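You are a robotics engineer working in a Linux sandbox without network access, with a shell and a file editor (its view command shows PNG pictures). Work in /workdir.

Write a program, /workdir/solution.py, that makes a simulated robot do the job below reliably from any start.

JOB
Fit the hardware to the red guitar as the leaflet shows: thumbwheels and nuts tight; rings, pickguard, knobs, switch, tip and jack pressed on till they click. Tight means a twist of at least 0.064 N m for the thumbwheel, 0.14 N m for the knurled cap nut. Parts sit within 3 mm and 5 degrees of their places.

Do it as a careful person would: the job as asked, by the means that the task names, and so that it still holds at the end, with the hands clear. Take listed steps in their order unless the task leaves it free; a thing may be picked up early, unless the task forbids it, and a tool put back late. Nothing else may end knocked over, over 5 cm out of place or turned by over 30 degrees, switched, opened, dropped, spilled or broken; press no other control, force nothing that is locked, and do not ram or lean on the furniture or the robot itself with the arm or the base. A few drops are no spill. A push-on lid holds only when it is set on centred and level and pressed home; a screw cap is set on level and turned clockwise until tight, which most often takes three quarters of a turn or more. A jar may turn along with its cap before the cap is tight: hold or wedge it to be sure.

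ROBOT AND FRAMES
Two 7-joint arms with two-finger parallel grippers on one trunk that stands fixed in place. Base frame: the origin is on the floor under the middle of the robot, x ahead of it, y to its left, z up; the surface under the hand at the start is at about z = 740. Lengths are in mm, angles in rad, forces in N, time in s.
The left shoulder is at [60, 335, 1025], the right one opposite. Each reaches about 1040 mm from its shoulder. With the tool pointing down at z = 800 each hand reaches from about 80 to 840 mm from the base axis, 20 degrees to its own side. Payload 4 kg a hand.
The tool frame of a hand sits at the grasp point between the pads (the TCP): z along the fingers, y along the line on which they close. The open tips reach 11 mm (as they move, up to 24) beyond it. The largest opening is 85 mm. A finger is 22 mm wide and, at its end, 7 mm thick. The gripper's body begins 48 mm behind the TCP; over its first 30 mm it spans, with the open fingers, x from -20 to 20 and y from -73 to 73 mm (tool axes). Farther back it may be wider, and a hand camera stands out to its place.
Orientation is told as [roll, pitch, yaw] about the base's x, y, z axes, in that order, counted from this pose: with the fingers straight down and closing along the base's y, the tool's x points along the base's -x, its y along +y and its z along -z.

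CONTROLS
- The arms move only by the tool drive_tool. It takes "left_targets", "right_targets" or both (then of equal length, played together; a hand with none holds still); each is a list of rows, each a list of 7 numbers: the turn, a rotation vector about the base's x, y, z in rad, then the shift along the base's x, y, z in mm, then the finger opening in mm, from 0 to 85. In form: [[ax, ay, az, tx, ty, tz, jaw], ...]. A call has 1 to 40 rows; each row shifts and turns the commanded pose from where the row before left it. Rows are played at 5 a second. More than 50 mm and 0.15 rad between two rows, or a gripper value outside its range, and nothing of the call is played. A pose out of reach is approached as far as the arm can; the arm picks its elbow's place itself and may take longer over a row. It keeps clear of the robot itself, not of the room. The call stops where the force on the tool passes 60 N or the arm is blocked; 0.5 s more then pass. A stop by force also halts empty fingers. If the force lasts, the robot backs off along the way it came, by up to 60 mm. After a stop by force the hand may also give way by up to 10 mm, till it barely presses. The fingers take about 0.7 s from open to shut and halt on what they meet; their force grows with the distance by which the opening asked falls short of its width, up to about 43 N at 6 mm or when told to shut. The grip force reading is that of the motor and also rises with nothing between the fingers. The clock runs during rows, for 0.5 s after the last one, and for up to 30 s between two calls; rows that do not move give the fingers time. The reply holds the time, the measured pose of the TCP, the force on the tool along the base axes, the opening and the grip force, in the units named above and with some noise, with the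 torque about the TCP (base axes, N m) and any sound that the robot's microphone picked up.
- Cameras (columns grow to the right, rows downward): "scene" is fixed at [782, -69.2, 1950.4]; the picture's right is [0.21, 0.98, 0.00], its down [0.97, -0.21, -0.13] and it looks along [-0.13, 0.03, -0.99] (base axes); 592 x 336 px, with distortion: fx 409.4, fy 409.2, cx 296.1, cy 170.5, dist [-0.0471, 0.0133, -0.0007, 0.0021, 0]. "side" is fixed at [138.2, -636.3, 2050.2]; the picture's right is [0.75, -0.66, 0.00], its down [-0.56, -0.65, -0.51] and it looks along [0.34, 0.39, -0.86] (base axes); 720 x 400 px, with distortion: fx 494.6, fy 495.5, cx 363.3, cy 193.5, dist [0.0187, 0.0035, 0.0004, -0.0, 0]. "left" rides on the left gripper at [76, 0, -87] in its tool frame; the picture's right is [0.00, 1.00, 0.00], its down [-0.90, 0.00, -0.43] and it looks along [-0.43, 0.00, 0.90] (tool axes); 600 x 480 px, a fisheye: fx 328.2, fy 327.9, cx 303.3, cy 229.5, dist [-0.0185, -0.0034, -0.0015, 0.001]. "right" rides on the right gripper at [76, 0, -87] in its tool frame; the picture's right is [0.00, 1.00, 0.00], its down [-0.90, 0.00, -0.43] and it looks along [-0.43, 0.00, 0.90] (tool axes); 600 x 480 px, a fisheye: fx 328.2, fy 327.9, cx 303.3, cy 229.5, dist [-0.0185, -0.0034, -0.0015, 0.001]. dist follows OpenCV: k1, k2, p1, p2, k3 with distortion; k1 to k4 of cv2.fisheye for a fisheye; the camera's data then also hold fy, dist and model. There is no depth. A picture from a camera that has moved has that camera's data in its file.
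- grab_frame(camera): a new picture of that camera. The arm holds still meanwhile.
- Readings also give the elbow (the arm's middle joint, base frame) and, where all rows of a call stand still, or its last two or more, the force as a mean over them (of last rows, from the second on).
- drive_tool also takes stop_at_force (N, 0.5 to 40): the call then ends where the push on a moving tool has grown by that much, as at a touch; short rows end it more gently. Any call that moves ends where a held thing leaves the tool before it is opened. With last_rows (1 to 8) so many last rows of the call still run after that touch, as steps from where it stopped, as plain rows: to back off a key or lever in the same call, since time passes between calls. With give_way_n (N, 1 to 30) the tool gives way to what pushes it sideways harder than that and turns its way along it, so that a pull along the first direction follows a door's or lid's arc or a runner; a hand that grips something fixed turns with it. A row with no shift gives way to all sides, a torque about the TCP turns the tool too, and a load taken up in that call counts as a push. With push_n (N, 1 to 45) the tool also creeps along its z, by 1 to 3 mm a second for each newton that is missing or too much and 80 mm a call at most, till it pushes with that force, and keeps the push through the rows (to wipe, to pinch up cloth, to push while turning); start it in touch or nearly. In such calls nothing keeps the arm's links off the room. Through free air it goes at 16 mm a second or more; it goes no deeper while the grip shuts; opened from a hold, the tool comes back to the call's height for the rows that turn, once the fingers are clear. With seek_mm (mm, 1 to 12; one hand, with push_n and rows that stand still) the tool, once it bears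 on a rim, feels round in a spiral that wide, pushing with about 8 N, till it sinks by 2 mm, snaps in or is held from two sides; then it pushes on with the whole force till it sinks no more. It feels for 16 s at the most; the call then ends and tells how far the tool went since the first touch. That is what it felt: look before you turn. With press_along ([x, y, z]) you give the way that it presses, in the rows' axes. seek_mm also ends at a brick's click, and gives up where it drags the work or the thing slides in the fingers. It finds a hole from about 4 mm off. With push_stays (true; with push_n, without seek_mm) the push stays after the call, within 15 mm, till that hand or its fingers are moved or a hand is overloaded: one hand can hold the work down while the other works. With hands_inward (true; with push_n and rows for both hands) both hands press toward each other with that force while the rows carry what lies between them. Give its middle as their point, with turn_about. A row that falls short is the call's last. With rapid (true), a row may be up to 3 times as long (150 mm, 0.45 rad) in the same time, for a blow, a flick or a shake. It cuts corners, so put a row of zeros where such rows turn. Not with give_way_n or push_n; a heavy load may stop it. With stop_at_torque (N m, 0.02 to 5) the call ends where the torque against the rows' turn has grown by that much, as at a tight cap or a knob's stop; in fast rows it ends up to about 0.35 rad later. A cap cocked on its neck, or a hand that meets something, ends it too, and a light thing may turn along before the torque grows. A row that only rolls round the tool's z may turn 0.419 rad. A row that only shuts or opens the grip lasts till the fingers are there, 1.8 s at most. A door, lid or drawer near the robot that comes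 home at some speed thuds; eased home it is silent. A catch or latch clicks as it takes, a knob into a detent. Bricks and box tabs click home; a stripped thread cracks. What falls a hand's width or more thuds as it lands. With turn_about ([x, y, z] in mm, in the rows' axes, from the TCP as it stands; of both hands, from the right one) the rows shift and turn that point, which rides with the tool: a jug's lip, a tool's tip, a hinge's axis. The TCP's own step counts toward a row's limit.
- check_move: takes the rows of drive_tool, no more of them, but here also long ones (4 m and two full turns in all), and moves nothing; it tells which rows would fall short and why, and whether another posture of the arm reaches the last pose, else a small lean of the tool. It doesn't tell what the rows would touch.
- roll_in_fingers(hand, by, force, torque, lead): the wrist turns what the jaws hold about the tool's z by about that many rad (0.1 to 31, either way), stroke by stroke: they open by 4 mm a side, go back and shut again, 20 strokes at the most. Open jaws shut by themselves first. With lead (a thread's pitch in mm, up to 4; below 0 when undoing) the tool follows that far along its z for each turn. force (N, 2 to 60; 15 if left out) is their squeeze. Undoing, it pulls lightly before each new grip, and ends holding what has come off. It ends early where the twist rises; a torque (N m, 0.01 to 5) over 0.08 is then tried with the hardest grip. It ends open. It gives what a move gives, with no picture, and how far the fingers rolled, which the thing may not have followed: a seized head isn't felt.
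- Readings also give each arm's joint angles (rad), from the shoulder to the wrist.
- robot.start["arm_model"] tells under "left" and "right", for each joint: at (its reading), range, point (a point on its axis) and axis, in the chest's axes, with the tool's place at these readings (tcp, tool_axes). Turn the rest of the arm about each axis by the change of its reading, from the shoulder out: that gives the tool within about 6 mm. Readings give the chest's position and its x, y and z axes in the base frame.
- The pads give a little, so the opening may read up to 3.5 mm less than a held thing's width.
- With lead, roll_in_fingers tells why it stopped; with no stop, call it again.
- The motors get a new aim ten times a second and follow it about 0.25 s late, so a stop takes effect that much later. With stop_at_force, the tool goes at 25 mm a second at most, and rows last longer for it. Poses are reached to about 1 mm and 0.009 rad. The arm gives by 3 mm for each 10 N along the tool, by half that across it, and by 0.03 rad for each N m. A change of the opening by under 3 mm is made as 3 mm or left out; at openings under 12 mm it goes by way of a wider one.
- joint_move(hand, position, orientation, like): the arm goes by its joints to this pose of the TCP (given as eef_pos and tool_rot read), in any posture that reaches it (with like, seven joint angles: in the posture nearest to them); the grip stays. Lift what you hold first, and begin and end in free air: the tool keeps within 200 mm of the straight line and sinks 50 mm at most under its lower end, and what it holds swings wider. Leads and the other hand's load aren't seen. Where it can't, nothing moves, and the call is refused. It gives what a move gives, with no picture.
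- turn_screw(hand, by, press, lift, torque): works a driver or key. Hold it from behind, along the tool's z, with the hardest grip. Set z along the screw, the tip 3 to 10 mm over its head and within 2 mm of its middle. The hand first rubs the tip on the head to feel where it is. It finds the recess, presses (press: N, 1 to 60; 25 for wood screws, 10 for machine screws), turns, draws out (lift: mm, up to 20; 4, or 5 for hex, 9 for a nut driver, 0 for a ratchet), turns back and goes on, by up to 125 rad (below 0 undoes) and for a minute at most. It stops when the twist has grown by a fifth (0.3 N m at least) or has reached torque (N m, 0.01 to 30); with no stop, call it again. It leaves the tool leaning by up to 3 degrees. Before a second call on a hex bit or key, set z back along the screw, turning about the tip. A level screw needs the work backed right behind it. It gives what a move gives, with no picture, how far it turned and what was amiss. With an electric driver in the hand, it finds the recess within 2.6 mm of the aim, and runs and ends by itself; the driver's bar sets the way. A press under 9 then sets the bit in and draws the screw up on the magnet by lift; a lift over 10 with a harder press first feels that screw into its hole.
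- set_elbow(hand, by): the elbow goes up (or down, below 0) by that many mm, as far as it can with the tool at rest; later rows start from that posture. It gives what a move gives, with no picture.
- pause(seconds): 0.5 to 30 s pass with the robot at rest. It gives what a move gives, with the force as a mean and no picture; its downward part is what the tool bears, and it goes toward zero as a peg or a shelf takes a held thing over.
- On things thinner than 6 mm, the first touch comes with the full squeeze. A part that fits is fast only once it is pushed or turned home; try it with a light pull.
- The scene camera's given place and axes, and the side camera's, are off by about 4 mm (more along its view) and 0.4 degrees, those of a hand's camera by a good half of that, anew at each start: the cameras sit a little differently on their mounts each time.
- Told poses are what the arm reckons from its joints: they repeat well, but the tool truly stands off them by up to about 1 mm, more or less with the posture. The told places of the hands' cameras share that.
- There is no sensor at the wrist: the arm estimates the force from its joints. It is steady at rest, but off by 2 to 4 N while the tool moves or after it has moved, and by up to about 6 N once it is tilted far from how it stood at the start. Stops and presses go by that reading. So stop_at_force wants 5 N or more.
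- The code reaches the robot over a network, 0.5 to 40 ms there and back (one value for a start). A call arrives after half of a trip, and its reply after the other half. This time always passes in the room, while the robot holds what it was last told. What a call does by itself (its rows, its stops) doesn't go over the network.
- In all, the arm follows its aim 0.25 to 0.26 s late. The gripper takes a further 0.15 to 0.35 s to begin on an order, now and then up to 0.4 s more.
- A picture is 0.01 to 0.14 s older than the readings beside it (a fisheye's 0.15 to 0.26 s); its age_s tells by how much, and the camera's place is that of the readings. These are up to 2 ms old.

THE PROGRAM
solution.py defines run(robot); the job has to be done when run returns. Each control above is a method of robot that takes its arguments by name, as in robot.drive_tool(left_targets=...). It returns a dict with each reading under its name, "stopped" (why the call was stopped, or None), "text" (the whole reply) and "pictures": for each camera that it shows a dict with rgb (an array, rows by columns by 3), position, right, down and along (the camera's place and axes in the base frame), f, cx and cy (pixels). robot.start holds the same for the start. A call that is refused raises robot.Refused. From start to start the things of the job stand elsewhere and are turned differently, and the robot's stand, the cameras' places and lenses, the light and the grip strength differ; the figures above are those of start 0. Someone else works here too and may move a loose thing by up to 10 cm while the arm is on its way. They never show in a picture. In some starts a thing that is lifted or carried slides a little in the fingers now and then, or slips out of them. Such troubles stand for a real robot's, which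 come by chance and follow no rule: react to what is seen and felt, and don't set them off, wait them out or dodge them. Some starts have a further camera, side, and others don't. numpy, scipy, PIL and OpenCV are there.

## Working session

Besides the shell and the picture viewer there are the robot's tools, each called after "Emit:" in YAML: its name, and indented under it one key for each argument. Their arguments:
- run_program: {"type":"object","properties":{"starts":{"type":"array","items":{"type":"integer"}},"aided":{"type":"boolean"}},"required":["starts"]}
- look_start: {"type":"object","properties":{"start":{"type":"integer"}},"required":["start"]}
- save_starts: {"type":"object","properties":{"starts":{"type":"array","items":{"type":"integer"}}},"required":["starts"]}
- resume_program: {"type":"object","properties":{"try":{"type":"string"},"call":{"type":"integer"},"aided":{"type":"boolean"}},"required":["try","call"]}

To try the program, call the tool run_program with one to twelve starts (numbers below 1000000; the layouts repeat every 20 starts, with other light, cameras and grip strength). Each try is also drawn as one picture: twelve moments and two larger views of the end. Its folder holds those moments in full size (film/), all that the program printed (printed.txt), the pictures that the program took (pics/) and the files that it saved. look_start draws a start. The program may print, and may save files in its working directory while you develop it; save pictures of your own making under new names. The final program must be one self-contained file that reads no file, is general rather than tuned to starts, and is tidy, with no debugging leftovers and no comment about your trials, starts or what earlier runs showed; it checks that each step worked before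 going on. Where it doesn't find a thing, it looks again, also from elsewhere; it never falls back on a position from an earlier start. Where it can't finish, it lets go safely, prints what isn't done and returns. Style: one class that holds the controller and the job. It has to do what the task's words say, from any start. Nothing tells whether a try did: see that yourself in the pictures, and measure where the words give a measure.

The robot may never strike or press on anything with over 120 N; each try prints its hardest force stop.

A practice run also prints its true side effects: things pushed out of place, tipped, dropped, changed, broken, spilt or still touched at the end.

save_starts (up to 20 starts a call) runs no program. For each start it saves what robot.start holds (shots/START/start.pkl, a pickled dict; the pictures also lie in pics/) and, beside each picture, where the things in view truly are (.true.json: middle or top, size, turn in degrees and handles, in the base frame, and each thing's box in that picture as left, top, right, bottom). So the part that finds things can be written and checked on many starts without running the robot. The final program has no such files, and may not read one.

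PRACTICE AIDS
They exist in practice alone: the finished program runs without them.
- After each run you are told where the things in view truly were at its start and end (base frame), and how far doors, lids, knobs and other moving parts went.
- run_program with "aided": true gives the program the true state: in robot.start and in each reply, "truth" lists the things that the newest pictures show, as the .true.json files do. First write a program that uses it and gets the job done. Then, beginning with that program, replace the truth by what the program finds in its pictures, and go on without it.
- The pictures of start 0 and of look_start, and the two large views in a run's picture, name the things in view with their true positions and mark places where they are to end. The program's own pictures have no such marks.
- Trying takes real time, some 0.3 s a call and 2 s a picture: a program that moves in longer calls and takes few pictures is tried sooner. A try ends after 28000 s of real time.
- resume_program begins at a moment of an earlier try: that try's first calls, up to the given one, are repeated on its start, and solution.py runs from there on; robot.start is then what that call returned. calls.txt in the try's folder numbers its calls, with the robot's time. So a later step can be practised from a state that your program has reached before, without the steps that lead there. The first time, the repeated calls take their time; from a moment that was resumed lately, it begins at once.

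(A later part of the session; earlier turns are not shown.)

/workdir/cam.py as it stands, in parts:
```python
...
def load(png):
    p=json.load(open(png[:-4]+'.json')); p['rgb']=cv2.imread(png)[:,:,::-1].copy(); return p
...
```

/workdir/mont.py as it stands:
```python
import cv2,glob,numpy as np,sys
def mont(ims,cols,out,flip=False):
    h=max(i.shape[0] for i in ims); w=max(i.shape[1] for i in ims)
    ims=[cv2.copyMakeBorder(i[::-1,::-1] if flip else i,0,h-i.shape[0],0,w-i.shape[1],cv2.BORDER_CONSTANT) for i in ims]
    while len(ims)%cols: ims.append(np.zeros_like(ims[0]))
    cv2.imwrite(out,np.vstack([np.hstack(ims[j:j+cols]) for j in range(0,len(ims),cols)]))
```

View /workdir/v/a.png

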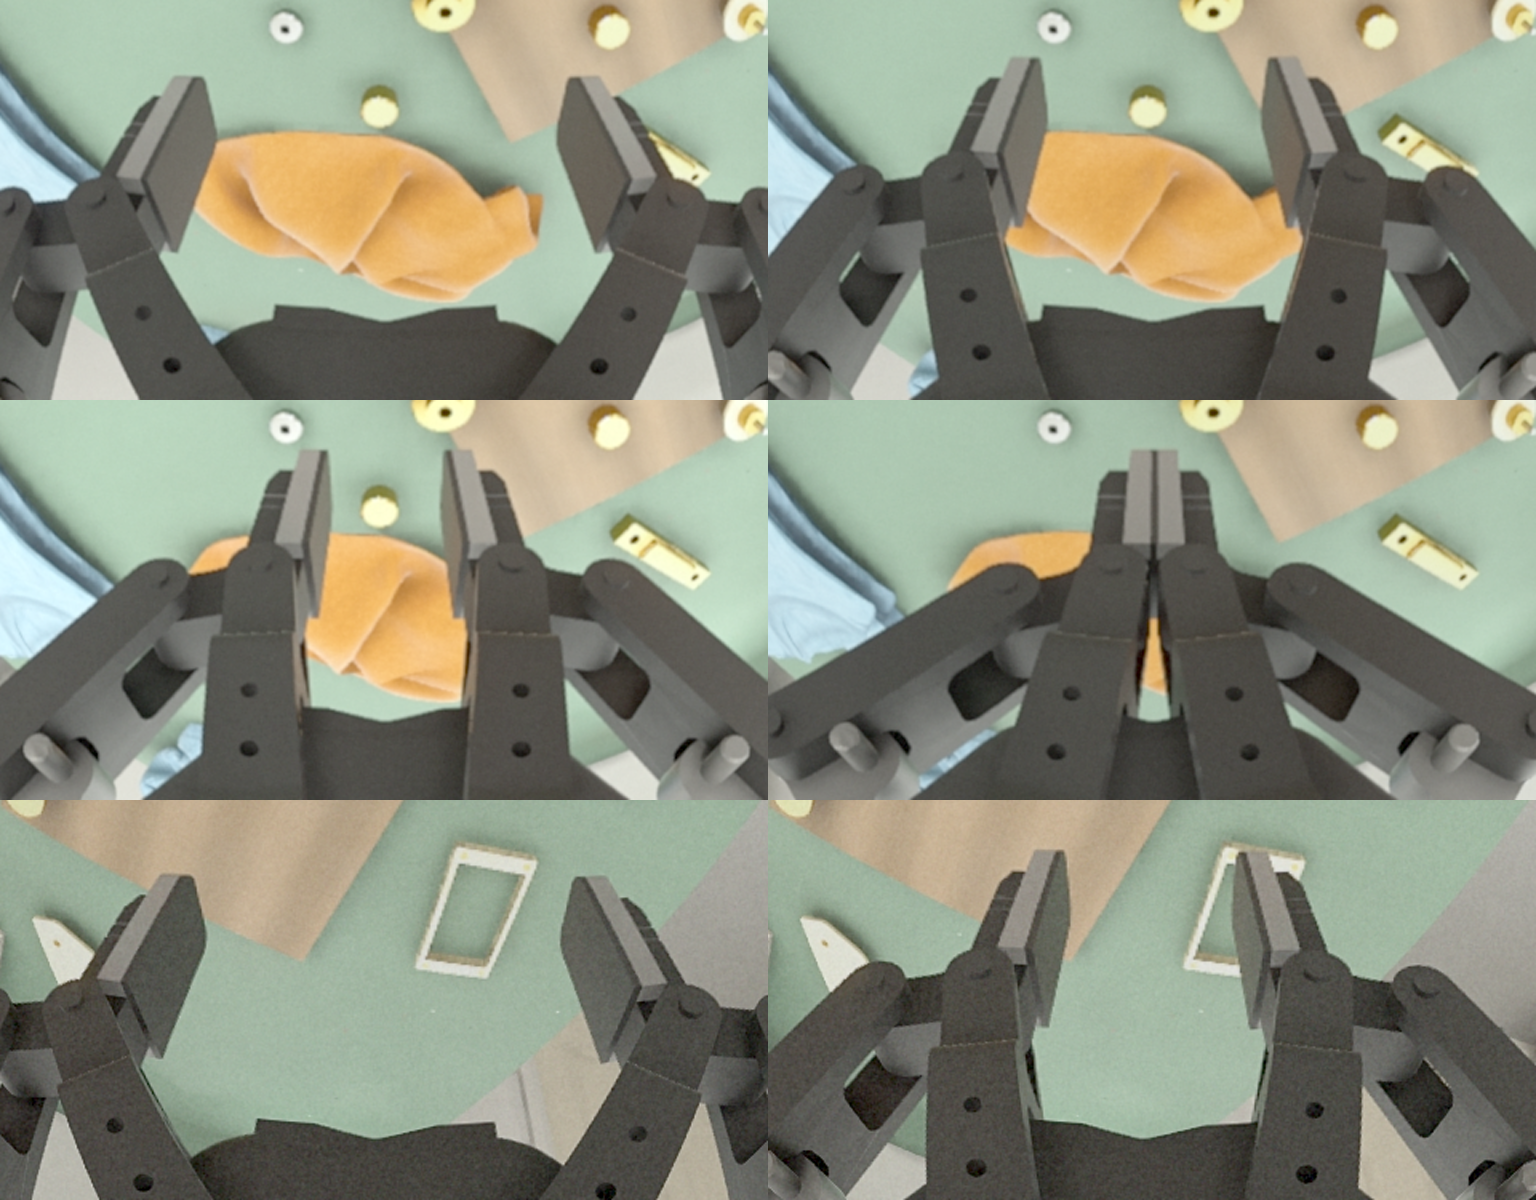

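```bash
cd /workdir; mkdir -p src; cat > src/a_geom.py <<'EOF'
"""Fits the hardware to the red guitar, step by step as its leaflet shows.

Lengths are in mm and angles in rad; poses are 4 x 4 matrices in the base frame.
Every thing is a small model of prisms whose edges are fitted to the hand cameras' pictures.
"""
from types import SimpleNamespace

import cv2
import numpy as np
from scipy.spatial.transform import Rotation

PI = np.pi
UP = np.array([0.0, 0.0, 1.0])
POINTING_DOWN = np.diag([-1.0, 1.0, -1.0])
SIDE = {"left": 1, "right": -1}


# Poses

def turn(vector):
    return cv2.Rodrigues(np.asarray(vector, float))[0]


def turn_of(matrix):
    return Rotation.from_matrix(matrix[:3, :3]).as_rotvec()


def frame(place=(0, 0, 0), axes=None):
    pose = np.eye(4)
    pose[:3, 3] = place
    if axes is not None:
        pose[:3, :3] = axes
    return pose


def level(x, y, z, yaw=0.0):
    return frame((x, y, z), turn((0, 0, yaw)))


def inverse(pose):
    return frame(-pose[:3, :3].T @ pose[:3, 3], pose[:3, :3].T)


def carry(pose, points):
    return np.asarray(points, float) @ pose[:3, :3].T + pose[:3, 3]


def shifted(pose, by):
    return frame(pose[:3, 3] + by, pose[:3, :3])


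def length(vector):
    return float(np.linalg.norm(vector))


def unit(vectors):
    return vectors / np.maximum(np.linalg.norm(vectors, axis=-1, keepdims=True), 1e-9)


def wrap(angle):
    return (angle + PI) % (2 * PI) - PI


def yaw_of(pose):
    return np.arctan2(pose[1, 0] - pose[0, 1], pose[0, 0] + pose[1, 1])


def tilt_of(pose):
    return np.arccos(np.clip(pose[2, 2], -1, 1))


def tool(place, yaw=0.0, pitch=0.0):
    """A hand's pose with a level closing line; a positive pitch points the fingers away from its camera."""
    return frame(place, turn((0, 0, yaw)) @ turn((0, -pitch, 0)) @ POINTING_DOWN)


def least_turn(start, end):
    """The smallest turn, as a vector, that takes one direction to another."""
    axis = np.cross(start, end)
    return unit(axis) * np.arctan2(length(axis), np.dot(start, end))


# Models

def circle(diameter, x=0.0, y=0.0, corners=24):
    angles = np.arange(corners) * 2 * PI / corners
    return np.c_[x + diameter / 2 * np.cos(angles), y + diameter / 2 * np.sin(angles)]


def rounded(corners, radii):
    """A convex outline, counterclockwise, with its corners rounded."""
    corners = np.array(corners, float)
    points = []
    for i, radius in enumerate(np.broadcast_to(radii, len(corners))):
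        before, after = unit(corners[i] - corners[i - 1]), unit(corners[(i + 1) % len(corners)] - corners[i])
        bend = np.arccos(before @ after)
        centre = corners[i] + unit(after - before) * radius / np.cos(bend / 2)
        steps = 1 if radius == 0 else 3 if radius < 4 else 6
        angles = np.arctan2(-before[0], before[1]) + np.linspace(0, bend, steps)
        points += list(centre + radius * np.c_[np.cos(angles), np.sin(angles)])
    return np.array(points)


def oblong(wide, long, x=0.0, y=0.0, radii=0.0):
    return rounded(np.array([(1, -1), (1, 1), (-1, 1), (-1, -1)]) * (wide / 2, long / 2) + (x, y), radii)


def prism(outline, low, high, paint=None, hole=None, at=None):
    """A convex solid along z, perhaps with a convex hole through it, perhaps set at a pose."""
    at = np.eye(4) if at is None else at
    way = unit(np.roll(outline, -1, 0) - outline)
    sides = np.c_[way[:, 1], -way[:, 0], np.zeros(len(way))]
    normals = np.vstack([sides, UP, -UP]) @ at[:3, :3].T
    offsets = np.r_[np.sum(sides[:, :2] * outline, 1), high, -low] + normals @ at[:3, 3]
    corners = carry(at, np.vstack([np.c_[outline, np.full(len(outline), z)] for z in (low, high)]))
    middle = (corners.min(0) + corners.max(0)) / 2
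    return SimpleNamespace(
        outline=outline, low=low, high=high, paint=paint, at=at, sides=sides, normals=normals, offsets=offsets,
        corners=corners, middle=middle, radius=np.linalg.norm(corners - middle, axis=1).max(),
        hole=None if hole is None else prism(hole, low - 1, high + 1, at=at))


def along_outline(outline, spacing):
    """Evenly spread points on an outline, with the number of the side that each lies on."""
    sides = np.roll(outline, -1, 0) - outline
    ends = np.r_[0, np.cumsum(np.linalg.norm(sides, axis=1))]
    count = max(10, round(ends[-1] / spacing))
    way = (np.arange(count) + 0.5) * ends[-1] / count
    side = np.searchsorted(ends, way) - 1
    return outline[side] + sides[side] * ((way - ends[side]) / np.diff(ends)[side])[:, None], side


def edge_points(solid, spacing, outward=1):
    """Rows of place, direction, the two faces' normals and sharpness for points on a prism's edges."""
    rows = []
    sides = solid.sides * outward
    points, side = along_outline(solid.outline, spacing)
    for z, face in ((solid.high, UP), (solid.low, -UP)):
        rows += [np.r_[p, z, np.cross(UP, sides[i]), sides[i], face, 1] for p, i in zip(points, side)]
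    count = round((solid.high - solid.low) / spacing)
    for z in solid.low + (np.arange(count) + 0.5) * (solid.high - solid.low) / max(count, 1):
        rows += [np.r_[p, z, UP, sides[i], sides[i - 1], sides[i] @ sides[i - 1] < 0.3]
                 for i, p in enumerate(solid.outline)]
    rows = np.array(rows)
    rows[:, :12] = (rows[:, :12].reshape(-1, 3) @ solid.at[:3, :3].T).reshape(-1, 12)
    rows[:, :3] += solid.at[:3, 3]
    return rows


def model(solids, marks=(), spacing=2.0):
    """Solids and flat marks (outline, height, facing, paint) with points on all their edges."""
    rows = [edge_points(s, spacing) for s in solids if s.paint]
    rows += [edge_points(s.hole, spacing, -1) for s in solids if s.hole]
    for outline, z, facing, _ in marks:
        points, side = along_outline(outline, spacing)
        way = unit(np.roll(outline, -1, 0) - outline)
        rows.append(np.array([np.r_[p, z, way[i], 0, facing * UP, facing * UP, 1] for p, i in zip(points, side)]))
    corners = np.vstack([s.corners for s in solids] + [np.c_[m[0], np.full(len(m[0]), m[1])] for m in marks])
    middle = (corners.min(0) + corners.max(0)) / 2
    return SimpleNamespace(
        solids=solids, edges=np.vstack(rows), corners=corners, middle=middle,
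        radius=np.linalg.norm(corners - middle, axis=1).max(),
        marks=[prism(o, z - 0.1, z + 0.1, paint) for o, z, _, paint in marks if paint])


def span(solid, eye, rays):
    """How far along each ray it enters and leaves a convex solid."""
    rate = rays @ solid.normals.T
    far = (solid.offsets - solid.normals @ eye) / np.where(np.abs(rate) < 1e-9, 1e-9, rate)
    return np.where(rate < -1e-9, far, -np.inf).max(1), np.where(rate < -1e-9, np.inf, far).min(1)


def cast(solids, eye, rays):
    """For rays from an eye, the distance to the first solid met and that solid's number (-1 for none)."""
    depth, which = np.full(len(rays), np.inf), np.full(len(rays), -1)
    for number, solid in enumerate(solids):
        to = solid.middle - eye
        near = np.flatnonzero(to @ to - (rays @ to) ** 2 < solid.radius ** 2)
        if len(near):
            enter, leave = span(solid, eye, rays[near])
            if solid.hole:
                first, last = span(solid.hole, eye, rays[near])
                enter = np.where((first <= enter) & (last > enter), last, enter)
            hit = (enter < leave - 0.05) & (enter > 0) & (enter < depth[near])
            depth[near[hit]], which[near[hit]] = enter[hit], number
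    return depth, which
EOF
cat > src/b_see.py <<'EOF'


# Pictures

def project(view, points):
    x, y, z = carry(view.into, points).T
    k = view.dist
    if view.fisheye:
        off = np.hypot(x, y)
        angle = np.arctan2(off, z)
        scale = angle * np.polyval([k[3], k[2], k[1], k[0], 1], angle ** 2) / np.maximum(off, 1e-9)
        flat = np.c_[x * scale, y * scale]
    else:
        x, y = x / np.maximum(z, 1), y / np.maximum(z, 1)
        off = np.minimum(x * x + y * y, 1.5)
        scale = np.polyval([k[4], k[1], k[0], 1], off)
        flat = np.c_[x * scale + 2 * k[2] * x * y + k[3] * (off + 2 * x * x),
                     y * scale + 2 * k[3] * x * y + k[2] * (off + 2 * y * y)]
    return flat * view.focal + view.centre


def rays_of(view, pixels):
    """Directions in the base frame of a hand camera's pixels."""
    flat = (np.asarray(pixels, float) - view.centre) / view.focal
    off = np.maximum(np.linalg.norm(flat, axis=1), 1e-9)
    angle, k = off, view.dist
    for _ in range(5):
        angle = off / np.polyval([k[3], k[2], k[1], k[0], 1], angle ** 2)
    return np.c_[flat * (np.sin(angle) / off)[:, None], np.cos(angle)] @ view.pose[:3, :3].T


def on_height(view, pixels, z):
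    rays, eye = rays_of(view, pixels), view.pose[:3, 3]
    return eye + rays * ((z - eye[2]) / np.minimum(rays[:, 2], -1e-3))[:, None]


def sample(image, pixels, smooth=True):
    """An image's values at an array of pixels; nought outside it."""
    flat = np.clip(pixels, -1e4, 1e4).astype(np.float32).reshape(-1, 2)
    padded = np.vstack([flat, np.zeros((-len(flat) % 256 or 256, 2), np.float32)]).reshape(-1, 256, 2)
    values = cv2.remap(image, padded, None, cv2.INTER_LINEAR if smooth else cv2.INTER_NEAREST)
    return values.reshape(-1, *image.shape[2:])[:len(flat)].reshape(*pixels.shape[:-1], *image.shape[2:])


def make_view(picture, correction=None):
    pose = frame(picture["position"], Rotation.from_matrix(
        np.array([picture["right"], picture["down"], picture["along"]]).T).as_matrix())
    view = SimpleNamespace(
        told=pose, image=cv2.GaussianBlur(picture["rgb"].astype(np.float32), (0, 0), 0.6),
        fisheye=picture.get("model") == "fisheye", dist=np.r_[picture.get("dist", ()), np.zeros(5)],
        focal=np.array([picture["f"], picture.get("fy", picture["f"])]),
        centre=np.array([picture["cx"], picture["cy"]]), clear=np.ones(picture["rgb"].shape[:2], np.uint8))
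    place_view(view, pose if correction is None else pose @ correction)
    return view


def place_view(view, pose):
    view.pose, view.into = pose, inverse(pose)


def visible_edges(shape, pose, view, others=()):
    """The edge points of a model that a view can show, and which of them lie on a solid's contour."""
    eye = carry(inverse(pose), view.pose[:3, 3])
    rows = shape.edges
    to_eye = eye - rows[:, :3]
    first, second = np.sum(rows[:, 6:9] * to_eye, 1) > 0, np.sum(rows[:, 9:12] * to_eye, 1) > 0
    index = np.flatnonzero((first != second) | (first & (rows[:, 12] > 0)))
    far = np.linalg.norm(to_eye[index], axis=1)
    rays = -to_eye[index] / far[:, None]
    free = cast(shape.solids, eye, rays)[0] > far - 0.7
    for other, at in others:
        into = inverse(at) @ pose
        free &= cast(other.solids, carry(into, eye), rays @ into[:3, :3].T)[0] > far - 0.7
    index = index[free]
    return index, (first != second)[index]


def seek_edges(shape, pose, view, reach, others=()):
    """Looks across each visible model edge, up to reach pixels, for the picture's edge."""
    index, contour = visible_edges(shape, pose, view, others)
    points = carry(pose, shape.edges[index, :3])
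    pixels = project(view, points)
    moves = np.stack([project(view, points + 0.1 * axis) - pixels for axis in np.eye(3)], -1) / 0.1
    way = np.einsum("nij,nj->ni", moves, shape.edges[index, 3:6] @ pose[:3, :3].T)
    across = unit(way)[:, ::-1] * (1, -1)
    steps = np.arange(-reach - 1.5, reach + 1.6, 0.5)
    lines = pixels[:, None] + across[:, None] * steps[:, None]
    keep = sample(view.clear, pixels, False) > 0
    colours = sample(view.image, lines[keep])
    change = np.linalg.norm(colours[:, 4:] - colours[:, :-4], axis=2)
    clear = sample(view.clear, lines[keep], False)
    before, here, after = change[:, :-2], change[:, 1:-1], change[:, 2:]
    peak = (here >= before) & (here > after) & (here > 7) & (clear[:, 3:-3] > 0)
    merit = peak * here / (here + 25) * np.exp(-0.7 * (steps[3:-3] / reach) ** 2)
    rows, best = np.arange(len(merit)), merit.argmax(1)
    before, here, after = before[rows, best], here[rows, best], after[rows, best]
    offset = steps[3:-3][best] + 0.25 * np.clip((before - after) / np.minimum(before - 2 * here + after, -1e-6), -1, 1)
    return SimpleNamespace(
        index=index[keep], contour=contour[keep], points=points[keep], pixels=pixels[keep], across=across[keep],
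        slope=np.einsum("ni,nij->nj", across[keep], moves[keep]), offset=offset,
        weight=peak[rows, best] * here ** 2 / (here ** 2 + 22 ** 2))


def fit(shape, pose, views, spread, reaches=(6, 4, 3, 2, 2), others=(), expected=None):
    """Moves a model till its edges lie on the pictures' edges.

    spread says how far the pose may lie from the expected one: three turns and three shifts along the
    base's axes, or their 6 x 6 covariance. Returns the pose and the share of the edges that were found."""
    expected = pose if expected is None else expected
    spread = np.asarray(spread, float)
    firmness = np.linalg.inv(spread) if spread.ndim == 2 else np.diag(spread ** -2.0)
    share = 0.0
    for reach in reaches:
        found = [seek_edges(shape, pose, view, reach, others) for view in views]
        points, slope, offset, weight = (np.concatenate([getattr(f, name) for f in found])
                                         for name in ("points", "slope", "offset", "weight"))
        if len(points) < 8:
            return pose, 0.0
        middle = carry(pose, shape.middle)
        rate = np.c_[np.cross(points - middle, slope), slope]
        astray = np.r_[turn_of(pose @ inverse(expected)), middle - carry(expected, shape.middle)]
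        step = np.zeros(6)
        for width in (reach, reach / 2, reach / 3, reach / 3):
            trust = 0.5 * weight / (1 + ((offset - rate @ step) / width) ** 2) ** 2
            step = np.linalg.solve(rate.T @ (rate * trust[:, None]) + firmness,
                                   rate.T @ (trust * offset) - firmness @ astray)
        pose = frame(middle + step[3:], turn(step[:3])) @ frame(-middle) @ pose
        share = float(np.mean(weight * np.exp(-0.5 * ((offset - rate @ step) / 0.8) ** 2)))
    return pose, share
EOF
cat > dev.py <<'EOF'
import pickle,glob,os
for f in sorted(glob.glob('/workdir/src/[a-c]*.py')): exec(open(f).read())
from mont import mont
def draw(view,shape,pose,im=None,k=3,col=(255,0,255),others=()):
    if im is None: im=cv2.resize(view.image[:,:,::-1],None,fx=k,fy=k,interpolation=cv2.INTER_CUBIC).clip(0,255).astype(np.uint8)
    idx,_=visible_edges(shape,pose,view,others)
    uv=project(view,carry(pose,shape.edges[idx,:3]))
    for u in uv:
        if np.abs(u).max()<2000: cv2.circle(im,tuple(np.round(((u+.5)*k-.5)*16).astype(int)),16 if k>1 else 8,col,-1,cv2.LINE_AA,4)
    return im
def crop(view,shape,pose,n=300,pad=1.25,others=(),dots=True):
    c=carry(pose,shape.middle); u=project(view,c[None])[0]; r=pad*shape.radius*330/length(c-view.pose[:3,3]); k=n/(2*r)
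    M=np.array([[k,0,n/2-k*u[0]],[0,k,n/2-k*u[1]]])
    im=cv2.warpAffine(view.image[:,:,::-1],M,(n,n),flags=cv2.INTER_CUBIC).clip(0,255).astype(np.uint8)
    if dots:
        f=seek_edges(shape,pose,view,2,others)
        for p in f.pixels@M[:,:2].T+M[:,2]: cv2.circle(im,tuple(np.round(p*16).astype(int)),16,(255,0,255),-1,cv2.LINE_AA,4)
    return im
def cornermask(v):
    y,x=np.mgrid[:480,:600]; v.clear[np.hypot(x-v.centre[0],y-v.centre[1])>325]=0; v.clear[:3]=0; v.clear[-3:]=0; v.clear[:,:3]=0; v.clear[:,-3:]=0
EOF
cat > cal1.py <<'EOF'
from dev import *
from scipy.optimize import least_squares
L=pickle.load(open('runs/006_start13/log.pkl','rb'))
names=dict(c1x=-91.5,c1w=40,c1l=72,c2x=-35.5,c2w=20,c2l=72,c3x=20.5,c3w=40,c3l=72,plx=90.5,ply=-112,plw=127,pll=26,swx=-133,swy=93,sww=21,jx=173,jy=-39,jw=20,
 p1x=71,p1y=37,p1h=22,p1d=5,p2x=117,p2y=41,p2h=23,p2d=5.5,g1x=-110,g2x=-36,gy=-79,gh=6,gd=4,r1=1.5,r2=7,r3=5)
def build(q):
    q=SimpleNamespace(**q)
    marks=[(oblong(q.c1w,q.c1l,q.c1x,0,q.r1),0,1,None),(oblong(q.c2w,q.c2l,q.c2x,0,q.r1),0,1,None),(oblong(q.c3w,q.c3l,q.c3x,0,q.r1),0,1,None),
      (oblong(q.plw,q.pll,q.plx,q.ply,[q.pll/2-.1]*2+[q.r2]*2),0,1,None),(oblong(q.sww,q.sww,q.swx,q.swy,[q.sww/2-.1]*2+[q.r3]*2),0,1,None),(oblong(q.jw,q.jw,q.jx,q.jy,[q.jw/2-.1]*2+[q.r3]*2),0,1,None)]
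    S=[prism(circle(q.p1d,q.p1x,s*q.p1y),0,q.p1h,'gold') for s in (1,-1)]+[prism(circle(q.p2d,q.p2x,s*q.p2y),0,q.p2h,'gold') for s in (1,-1)]+[prism(circle(q.gd,x,q.gy),0,q.gh,'gold') for x in (q.g1x,q.g2x)]
    return model(S,marks,2.5)
V=[];H=[]
for p in L:
    if p['tag'] in('spin','guitar'):
        v=make_view(p); cornermask(v); v.clear[268:,:215]=0; v.clear[268:,385:]=0; v.clear[405:]=0; v.p=p; V.append(v); H.append(int(p['cam']=='left'))
G=level(448,55,784,np.radians(-94))
keys=[k for k in names if k!='c3x']
six=lambda a:frame(a[3:6],turn(a[:3]*1e-2))
x=np.r_[np.zeros(18),np.zeros(6*len(V)),[names[k] for k in keys]]
def unpack(x):
    q=dict(names); q.update(zip(keys,x[18+6*len(V):]))
    for i,v in enumerate(V): place_view(v,v.told@six(x[6*H[i]:6*H[i]+6])@six(x[18+6*i:24+6*i]))
    return q,G@six(x[12:18])
for it,reach in enumerate((10,8,6,4,3,2,2,2)):
    q,P=unpack(x); sh=build(q)
    F=[seek_edges(sh,P,v,reach) for v in V]
    def res(sh,P):
        return np.concatenate([np.sum((project(v,carry(P,sh.edges[f.index,:3]))-f.pixels)*f.across,1) for v,f in zip(V,F)])
    J=[]
    for j in range(len(x)):
        y=x.copy(); y[j]+=1e-4; q2,P2=unpack(y); s2=sh if j<18+6*len(V) else build(q2)
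        J.append(res(s2,P2)/1e-4 if len(s2.edges)==len(sh.edges) else 0*J[0])
    J=np.array(J).T; e=np.concatenate([f.offset for f in F]); w=np.concatenate([f.weight for f in F])
    sig=np.r_[[1,1,1,5,5,5]*2,[.05,.05,3,5,5,.3],[.1,.1,.1,.3,.3,.3]*len(V),[3 if it>1 else 0.3]*len(keys)]
    x0=np.r_[np.zeros(18+6*len(V)),x[18+6*len(V):]]
    d=np.zeros(len(x))
    for wd in (reach,reach/2,reach/3,reach/4):
        t=w/(1+((e-J@d)/wd)**2)**2
        d=np.linalg.solve(J.T@(J*t[:,None])+np.diag(sig**-2.),J.T@(t*e)-(x-x0)*sig**-2.)
    x+=d; print(it,len(e),np.median(np.abs(e-J@d)[w>0]))
q,P=unpack(x)
np.set_printoptions(precision=2,suppress=True,linewidth=160)
print(x[:18].reshape(3,6)); print(x[18:18+6*len(V)].reshape(-1,6)); print({k:round(float(v),2) for k,v in q.items()})
pickle.dump({'right':six(x[:6]),'left':six(x[6:12])},open('corr13.pkl','wb'))
cv2.imwrite('v/a.png',draw(V[5],build(q),P)[:1200])
EOF
time python3 cal1.py
```

```text
0 10574 0.32642494294156954
1 10610 0.21398410193890327
2 10578 0.1976064011322774
3 10435 0.17777647382411435
4 10436 0.171291927838991
5 10436 0.16536293268950408
6 10441 0.16153497183606724
7 10443 0.16116408207668875
[[-0.32  0.17  0.06  0.74 -0.35  1.09]
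 [-0.05 -0.38 -0.23  2.27  1.44  5.47]
 [ 0.04  0.05  0.83  3.56 -0.48 -0.1 ]]
[[ 0.06 -0.05  0.   -0.1  -0.21 -0.04]
 [-0.    0.    0.03 -0.    0.01  0.08]
 [-0.04  0.05 -0.    0.28  0.16 -0.28]
 [ 0.01  0.09  0.1   0.37 -0.03 -0.39]
 [ 0.06  0.03  0.07  0.1  -0.07 -0.07]
 [ 0.02  0.03 -0.02 -0.01 -0.17  0.03]
 [-0.01 -0.   -0.04 -0.03  0.04  0.  ]
 [-0.03 -0.01 -0.08 -0.17  0.21  0.04]
 [-0.05  0.01  0.03  0.03  0.33  0.15]
 [ 0.02  0.01  0.03  0.03  0.04 -0.1 ]
 [ 0.06 -0.19 -0.14 -0.65 -0.67  0.74]
 [-0.02  0.01  0.01  0.09  0.   -0.21]
 [-0.08  0.01  0.01  0.07  0.36  0.05]
 [ 0.04  0.01  0.03  0.21 -0.1  -0.2 ]
 [ 0.01  0.08 -0.03  0.3  -0.02  0.08]
 [-0.03  0.01 -0.02  0.06  0.17 -0.02]
 [ 0.01 -0.02 -0.06 -0.16 -0.06 -0.35]
 [ 0.   -0.   -0.05 -0.14 -0.01 -0.11]
 [-0.   -0.08  0.03 -0.45 -0.08 -0.06]
 [-0.04  0.02  0.04  0.18  0.28 -0.01]
 [ 0.05  0.01  0.08  0.05 -0.25 -0.04]
 [ 0.03 -0.02  0.03  0.   -0.23  0.18]
 [-0.01  0.01  0.01  0.23 -0.03  0.19]
 [ 0.   -0.   -0.01  0.03  0.12 -0.01]
 [-0.07 -0.02 -0.05 -0.33  0.25  0.48]
 [ 0.01  0.01  0.01  0.03 -0.04 -0.11]]
{'c1x': -89.32, 'c1w': 39.21, 'c1l': 71.21, 'c2x': -34.44, 'c2w': 19.26, 'c2l': 71.19, 'c3x': 20.5, 'c3w': 39.28, 'c3l': 71.23, 'plx': 88.31, 'ply': -110.8, 'plw': 124.96, 'pll': 25.22, 'swx': -129.26, 'swy': 91.91, 'sww': 21.52, 'jx': 170.15, 'jy': -39.99, 'jw': 19.62, 'p1x': 68.99, 'p1y': 36.73, 'p1h': 23.09, 'p1d': 2.79, 'p2x': 113.96, 'p2y': 40.39, 'p2h': 20.57, 'p2d': 0.69, 'g1x': -110.26, 'g2x': -37.55, 'gy': -75.47, 'gh': 5.71, 'gd': 0.02, 'r1': 1.91, 'r2': 6.22, 'r3': 5.16}
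real	0m12.429s
user	0m13.037s
sys	0m0.624s
```

```bash
cd /workdir; python3 - <<'EOF'
s=open('src/b_see.py').read()
s=s.replace("""    across = unit(way)[:, ::-1] * (1, -1)
""","""    across = unit(way)[:, ::-1] * (1, -1)
    outward = np.einsum("nij,nj->ni", moves, (shape.edges[index, 6:9] + shape.edges[index, 9:12]) @ pose[:3, :3].T)
    across *= np.where(np.sum(across * outward, 1) < 0, 1, -1)[:, None]
""")
s=s.replace("""    merit = peak * here / (here + 25) * np.exp(-0.7 * (steps[3:-3] / reach) ** 2)
""","""    merit = peak * here / (here + 25)
    outside = np.maximum.accumulate(peak * np.clip(here / 20 - 0.5, 0, 1), axis=1)
    merit[:, 1:] *= 1 - 0.6 * outside[:, :-1] * contour[keep, None]
    merit *= np.exp(-0.7 * (steps[3:-3] / reach) ** 2)
""")
open('src/b_see.py','w').write(s)
s=open('cal1.py').read()
a=s.index('names=dict'); b=s.index('def build')
s=s[:a]+"""names=dict(c1x=-90,c1w=39.2,c1l=71.2,c2x=-35,c2w=19.2,c2l=71.2,c3x=20,c3w=39.2,c3l=71.2,plx=88,ply=-111,plw=125,pll=25.2,swx=-130,swy=92,sww=21.5,jx=170,jy=-40,jw=19.6,
 p1x=68,p1y=37,p1h=23,p1d=5,p2x=113,p2y=41,p2h=22,p2d=6,g1x=-110,g2x=-37,gy=-77,gh=6,gd=4,r1=1.9,r2=6.2,r3=5.2)
"""+s[b:]
s=s.replace("G=level(448,55,784,np.radians(-94))","G=level(448,55,784,np.radians(-94))@level(4.06,-.48,0,.0083)\nC0=pickle.load(open('corr13.pkl','rb'))")
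s=s.replace("x=np.r_[np.zeros(18),","x=np.r_[-0.32,0.17,0.06,0.74,-0.35,1.09,-0.05,-0.38,-0.23,2.27,1.44,5.47,np.zeros(6),").replace("(10,8,6,4,3,2,2,2)","(6,6,6,5,4,3,2,2,2)").replace("3 if it>1 else 0.3","0.3").replace("print(x[18:18+6*len(V)].reshape(-1,6));","")
s=s.replace("cv2.imwrite('v/a.png',draw(V[5],build(q),P)[:1200])","""sh=build(q); ims=[]
for vi in (5,7,9,10,18,20):
  for k in (0,1,2,3,4,5):
    m=model([sh.solids[k]],spacing=2.5)
    if len(seek_edges(m,P,V[vi],2).index)>5: ims.append(crop(V[vi],m,P,200,1.3 if k<4 else 2.5))
mont(ims[:24],8,'v/a.png')""")
open('cal1.py','w').write(s)
EOF
python3 cal1.py
```

```text
0 10468 0.16579224256202282
1 10411 0.1584278695341573
2 10409 0.15494870383440723
3 10409 0.15247133273551414
4 10419 0.15058874776599482
5 10416 0.14945202130768032
6 10412 0.14815992132992492
7 10417 0.1447107355837622
8 10416 0.1456904877872575
[[-0.3   0.18  0.07  0.72 -0.29  1.06]
 [-0.05 -0.37 -0.22  2.25  1.46  5.46]
 [ 0.04  0.03  0.01  0.01  0.01 -0.07]]
{'c1x': -89.84, 'c1w': 39.21, 'c1l': 71.22, 'c2x': -34.94, 'c2w': 19.26, 'c2l': 71.2, 'c3x': 20.0, 'c3w': 39.28, 'c3l': 71.22, 'plx': 87.77, 'ply': -110.83, 'plw': 124.91, 'pll': 25.22, 'swx': -129.77, 'swy': 91.94, 'sww': 21.54, 'jx': 169.6, 'jy': -40.06, 'jw': 19.6, 'p1x': 69.88, 'p1y': 36.97, 'p1h': 21.72, 'p1d': 5.09, 'p2x': 115.68, 'p2y': 40.94, 'p2h': 18.84, 'p2d': 5.87, 'g1x': -108.84, 'g2x': -35.96, 'gy': -76.85, 'gh': 5.53, 'gd': 4.75, 'r1': 1.93, 'r2': 6.22, 'r3': 5.17}
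```

View /workdir/v/a.png

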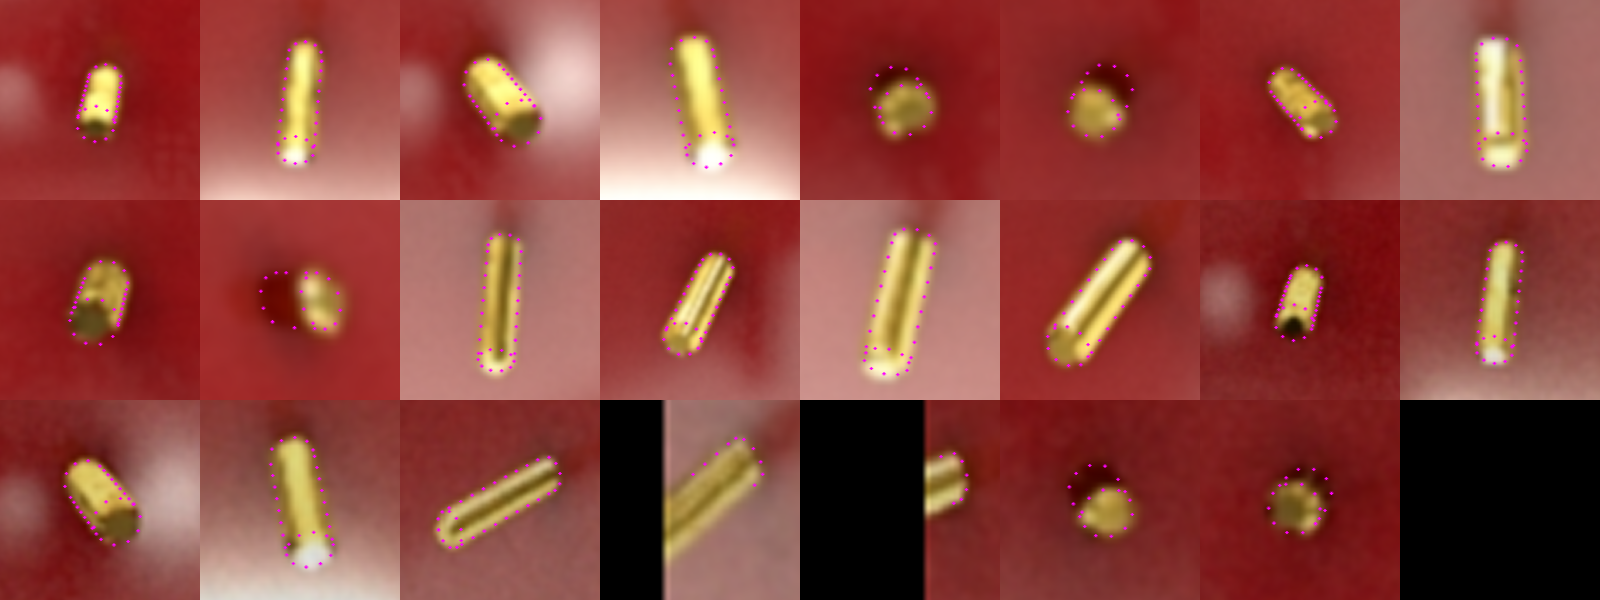

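```bash
cd /workdir; cat > cal2.py <<'EOF'
from dev import *
import sys
np.set_printoptions(precision=2,suppress=True,linewidth=160)
L=pickle.load(open('runs/006_start13/log.pkl','rb')); C=pickle.load(open('corr13.pkl','rb'))
six=lambda a:frame(a[3:6],turn(a[:3]*1e-2))
def pfit(build,names,G,V,sig6,reaches=(12,10,8,6,5,4,3,2,2,2),vs=1.):
    keys=list(names); n=6+6*len(V); x=np.r_[np.zeros(n),[names[k] for k in keys]]; base=[v.pose for v in V]
    def unpack(x):
        for i,v in enumerate(V): place_view(v,base[i]@six(x[6+6*i:12+6*i]))
        return SimpleNamespace(**dict(zip(keys,x[n:]))),G@six(x[:6])
    for it,reach in enumerate(reaches):
        q,P=unpack(x); sh=build(q); F=[seek_edges(sh,P,v,reach) for v in V]
        res=lambda sh,P:np.concatenate([np.sum((project(v,carry(P,sh.edges[f.index,:3]))-f.pixels)*f.across,1) for v,f in zip(V,F)])
        J=[]
        for j in range(len(x)):
            for h in (1e-4,-1e-4):
                y=x.copy(); y[j]+=h; q2,P2=unpack(y); s2=sh if j<n else build(q2)
                if len(s2.edges)==len(sh.edges): break
            J.append(res(s2,P2)/h if len(s2.edges)==len(sh.edges) else 0*J[0])
        J=np.array(J).T; e=np.concatenate([f.offset for f in F]); w=np.concatenate([f.weight for f in F])
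        sig=np.r_[sig6,vs*np.array([.05,.05,.05,.15,.15,.15]*len(V)),[.05 if it<2 else 0.6]*len(keys)]; x0=np.r_[np.zeros(n),x[n:]]; d=np.zeros(len(x))
        for wd in (reach,reach/2,reach/3,reach/4):
            t=w/(1+((e-J@d)/wd)**2)**2
            d=np.linalg.solve(J.T@(J*t[:,None])+np.diag(sig**-2.),J.T@(t*e)-(x-x0)*sig**-2.)
        x+=d
    q,P=unpack(x)
    print('  med',round(np.median(np.abs(e-J@d)[w>0]),2),P[:3,3],'yaw',round(np.degrees(yaw_of(P)),1),'tilt',round(np.degrees(tilt_of(P)),1),{k:round(float(v),2) for k,v in vars(q).items()})
    return build(q),P
def views(tag):
    V=[]
    for p in L:
        if p['tag']==tag:
            v=make_view(p,C[p['cam']]); cornermask(v); v.clear[268:,:215]=0; v.clear[268:,385:]=0; v.clear[405:]=0; V.append(v)
    return V
cyl=lambda d,a,b,x=0,y=0:prism(circle(d,x,y),a,b,'g')
mk=lambda d,z,x=0,y=0:(circle(d,x,y),z,1,None)
r=np.radians
flat=[.01,.01,10,10,10,.1]
D={
'wheel':(lambda q:model([cyl(q.d,0,q.h)],[mk(q.i,q.h)],1.5),dict(d=18,h=8,i=5.6),level(473,-450,740),flat),
'nut':(lambda q:model([cyl(q.d,0,q.h)],[],1.5),dict(d=21,h=14),level(537,-436,740),flat),
'knob':(lambda q:model([cyl(q.d,0,q.h)],[mk(q.i,q.h)],1.5),dict(d=22,h=17,i=15),level(380,-449,740),flat),
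'switch':(lambda q:model([cyl(q.fd,q.f0,q.f1),cyl(q.cd,q.f1,q.c1),cyl(q.ld,q.c1,q.l1)],[],1.5),dict(fd=34,f0=16,f1=19,cd=16,c1=27,ld=4.5,l1=39),level(575,-210,748),flat),
'jack':(lambda q:model([cyl(q.fd,q.f0,q.f1),cyl(q.cd,q.f1,q.c1)],[mk(q.i,q.c1)],1.5),dict(fd=30,f0=16,f1=18,cd=17,c1=27,i=6.4),level(485,-365,748),flat),
'tip':(lambda q:model([prism(rounded([(-q.l/2,-q.d/2),(q.l/2,-q.d/2),(q.l/2,q.d/2),(-q.l/2,q.d/2)],[1,q.r,q.r,1]),6.4,6.5,'g')],[],1),dict(l=20,d=13,r=3),level(435,-391,740,r(-90)),flat),
'bridge':(lambda q:model([prism(oblong(q.w,q.l),0,q.h,'g')]+[prism(oblong(q.sw,q.sl,0,q.p*(i-2.5)),q.h,q.h2,'g') for i in range(6)],[mk(q.i,q.h,0,s*q.y) for s in(1,-1)],2),dict(w=14,l=90,h=10,sw=6,sl=8,p=10.4,h2=13.5,i=5.8,y=37),level(415,-223,748,r(-108)),flat),
'tail':(lambda q:model([prism(oblong(q.w,q.l),0,q.h,'g'),prism(oblong(q.sw,q.sl,radii=1.5),q.h,q.h2,'g')],[mk(q.i,q.h,0,s*q.y) for s in(1,-1)],2),dict(w=19,l=106,h=13,sw=15,sl=60,h2=17,i=6.8,y=41),level(683,-281,740,r(-62)),flat),
'plate':(lambda q:model([prism(oblong(q.l,q.w,radii=[q.w/2-.1]*2+[q.r]*2),q.z0,q.z1,'g')]+[cyl(q.sd,q.z2,q.z3,q.o+q.p*i) for i in(-1,0,1)]+[cyl(q.nd,q.z1,q.z2,q.o+q.p*i) for i in(-1,0,1)],[],2),dict(l=150,w=32,r=8,z0=16,z1=19,z2=21,z3=33,sd=6,nd=12,p=50,o=0),level(511,318,748),flat),
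'covered':(lambda q:model([prism(oblong(q.w,q.l,radii=q.r),0,q.h,'g')],[mk(q.i,q.h,s*q.x,q.p*(i-2.5)) for s in(1,-1) for i in range(6)],2),dict(w=38,l=70,r=2,h=30,i=4.5,x=9,p=10.4),level(410,488,748,r(-176)),flat),
'twin':(lambda q:model([prism(oblong(q.w,q.l,radii=q.r),0,q.h,'g')],[mk(q.i,q.h,s*q.x,q.p*(i-2.5)) for s in(1,-1) for i in range(6)],2),dict(w=38,l=70,r=2,h=30,i=4.5,x=9,p=10.4),level(360,602,740,r(-92)),flat),
'slim':(lambda q:model([prism(oblong(q.w,q.l,radii=q.r),0,q.h,'g')],[mk(q.i,q.h,0,q.p*(i-2.5)) for i in range(6)],2),dict(w=18,l=70,r=2,h=30,i=4.5,p=10.4),level(329,348,748,r(127)),flat),
'ring':(lambda q:model([prism(oblong(q.w,q.l,radii=1),0,q.h,'g',oblong(q.iw,q.il))],[mk(q.i,q.h,s*q.x,t*q.y) for s in(1,-1) for t in (1,-1)],2),dict(w=47,l=90,h=8,iw=39.2,il=71.2,i=4,x=18.5,y=40.5),level(527,583,740,r(106)),flat),
}
if __name__=='__main__':
  ims=[]
  for n in sys.argv[1:]:
    b,q,G,s=D[n]; V=views(n); print(n)
    sh,P=pfit(b,q,G,V[:3] if n=='tip' else V,s)
    ims+=[crop(v,sh,P,220,1.1) for v in V]
  mont(ims,8,'v/a.png')
EOF
python3 cal2.py wheel nut knob switch jack tip bridge tail plate covered twin slim ring
```

```text
wheel
  med 0.53 [ 473.12 -450.13  740.02] yaw -0.6 tilt 0.0 {'d': 17.54, 'h': 7.0, 'i': 4.61}
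nut
  med 0.35 [ 540.82 -430.69  740.02] yaw -0.0 tilt 0.0 {'d': 20.75, 'h': 13.04}
knob
  med 0.36 [ 379.78 -449.8   740.01] yaw 2.4 tilt 0.0 {'d': 21.45, 'h': 16.87, 'i': 14.07}
switch
  med 0.96 [ 576.34 -209.75  748.  ] yaw 0.2 tilt 0.0 {'fd': 34.92, 'f0': 14.81, 'f1': 14.93, 'cd': 18.59, 'c1': 27.76, 'ld': 6.27, 'l1': 40.74}
jack
  med 0.37 [ 489.94 -368.16  748.  ] yaw -2.3 tilt 0.0 {'fd': 29.72, 'f0': 16.34, 'f1': 18.15, 'cd': 16.79, 'c1': 27.44, 'i': 5.8}
tip
  med 0.26 [ 435.84 -384.66  739.98] yaw -90.5 tilt 0.0 {'l': 19.9, 'd': 12.62, 'r': 3.46}
bridge
  med 0.41 [ 414.6  -222.79  748.02] yaw -107.8 tilt 0.0 {'w': 13.49, 'l': 89.47, 'h': 10.57, 'sw': 5.24, 'sl': 9.93, 'p': 9.95, 'h2': 15.05, 'i': 5.92, 'y': 36.74}
tail
  med 0.33 [ 683.25 -281.94  740.04] yaw -62.6 tilt 0.0 {'w': 18.75, 'l': 105.48, 'h': 11.66, 'sw': 15.83, 'sl': 57.04, 'h2': 15.74, 'i': 7.18, 'y': 40.83}
plate
  med 0.31 [511.14 317.69 748.  ] yaw 0.1 tilt 0.0 {'l': 148.9, 'w': 31.53, 'r': 7.35, 'z0': 18.0, 'z1': 18.0, 'z2': 22.23, 'z3': 31.93, 'sd': 5.97, 'nd': 12.28, 'p': 49.77, 'o': -0.31}
covered
  med 0.33 [410.35 487.72 748.01] yaw -176.2 tilt 0.0 {'w': 37.31, 'l': 68.48, 'r': 0.55, 'h': 29.95, 'i': 4.81, 'x': 9.03, 'p': 10.23}
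twin
  med 0.31 [360.11 601.76 740.  ] yaw -91.9 tilt 0.0 {'w': 36.88, 'l': 69.53, 'r': 1.0, 'h': 30.4, 'i': 4.9, 'x': 8.98, 'p': 10.18}
slim
  med 0.35 [328.9  347.72 748.04] yaw 127.2 tilt 0.0 {'w': 17.67, 'l': 69.39, 'r': 1.36, 'h': 28.86, 'i': 4.62, 'p': 10.18}
ring
  med 0.25 [527.14 582.11 740.11] yaw 106.1 tilt 0.0 {'w': 47.1, 'l': 90.32, 'h': 6.14, 'iw': 39.53, 'il': 71.58, 'i': 3.87, 'x': 18.14, 'y': 40.77}
```

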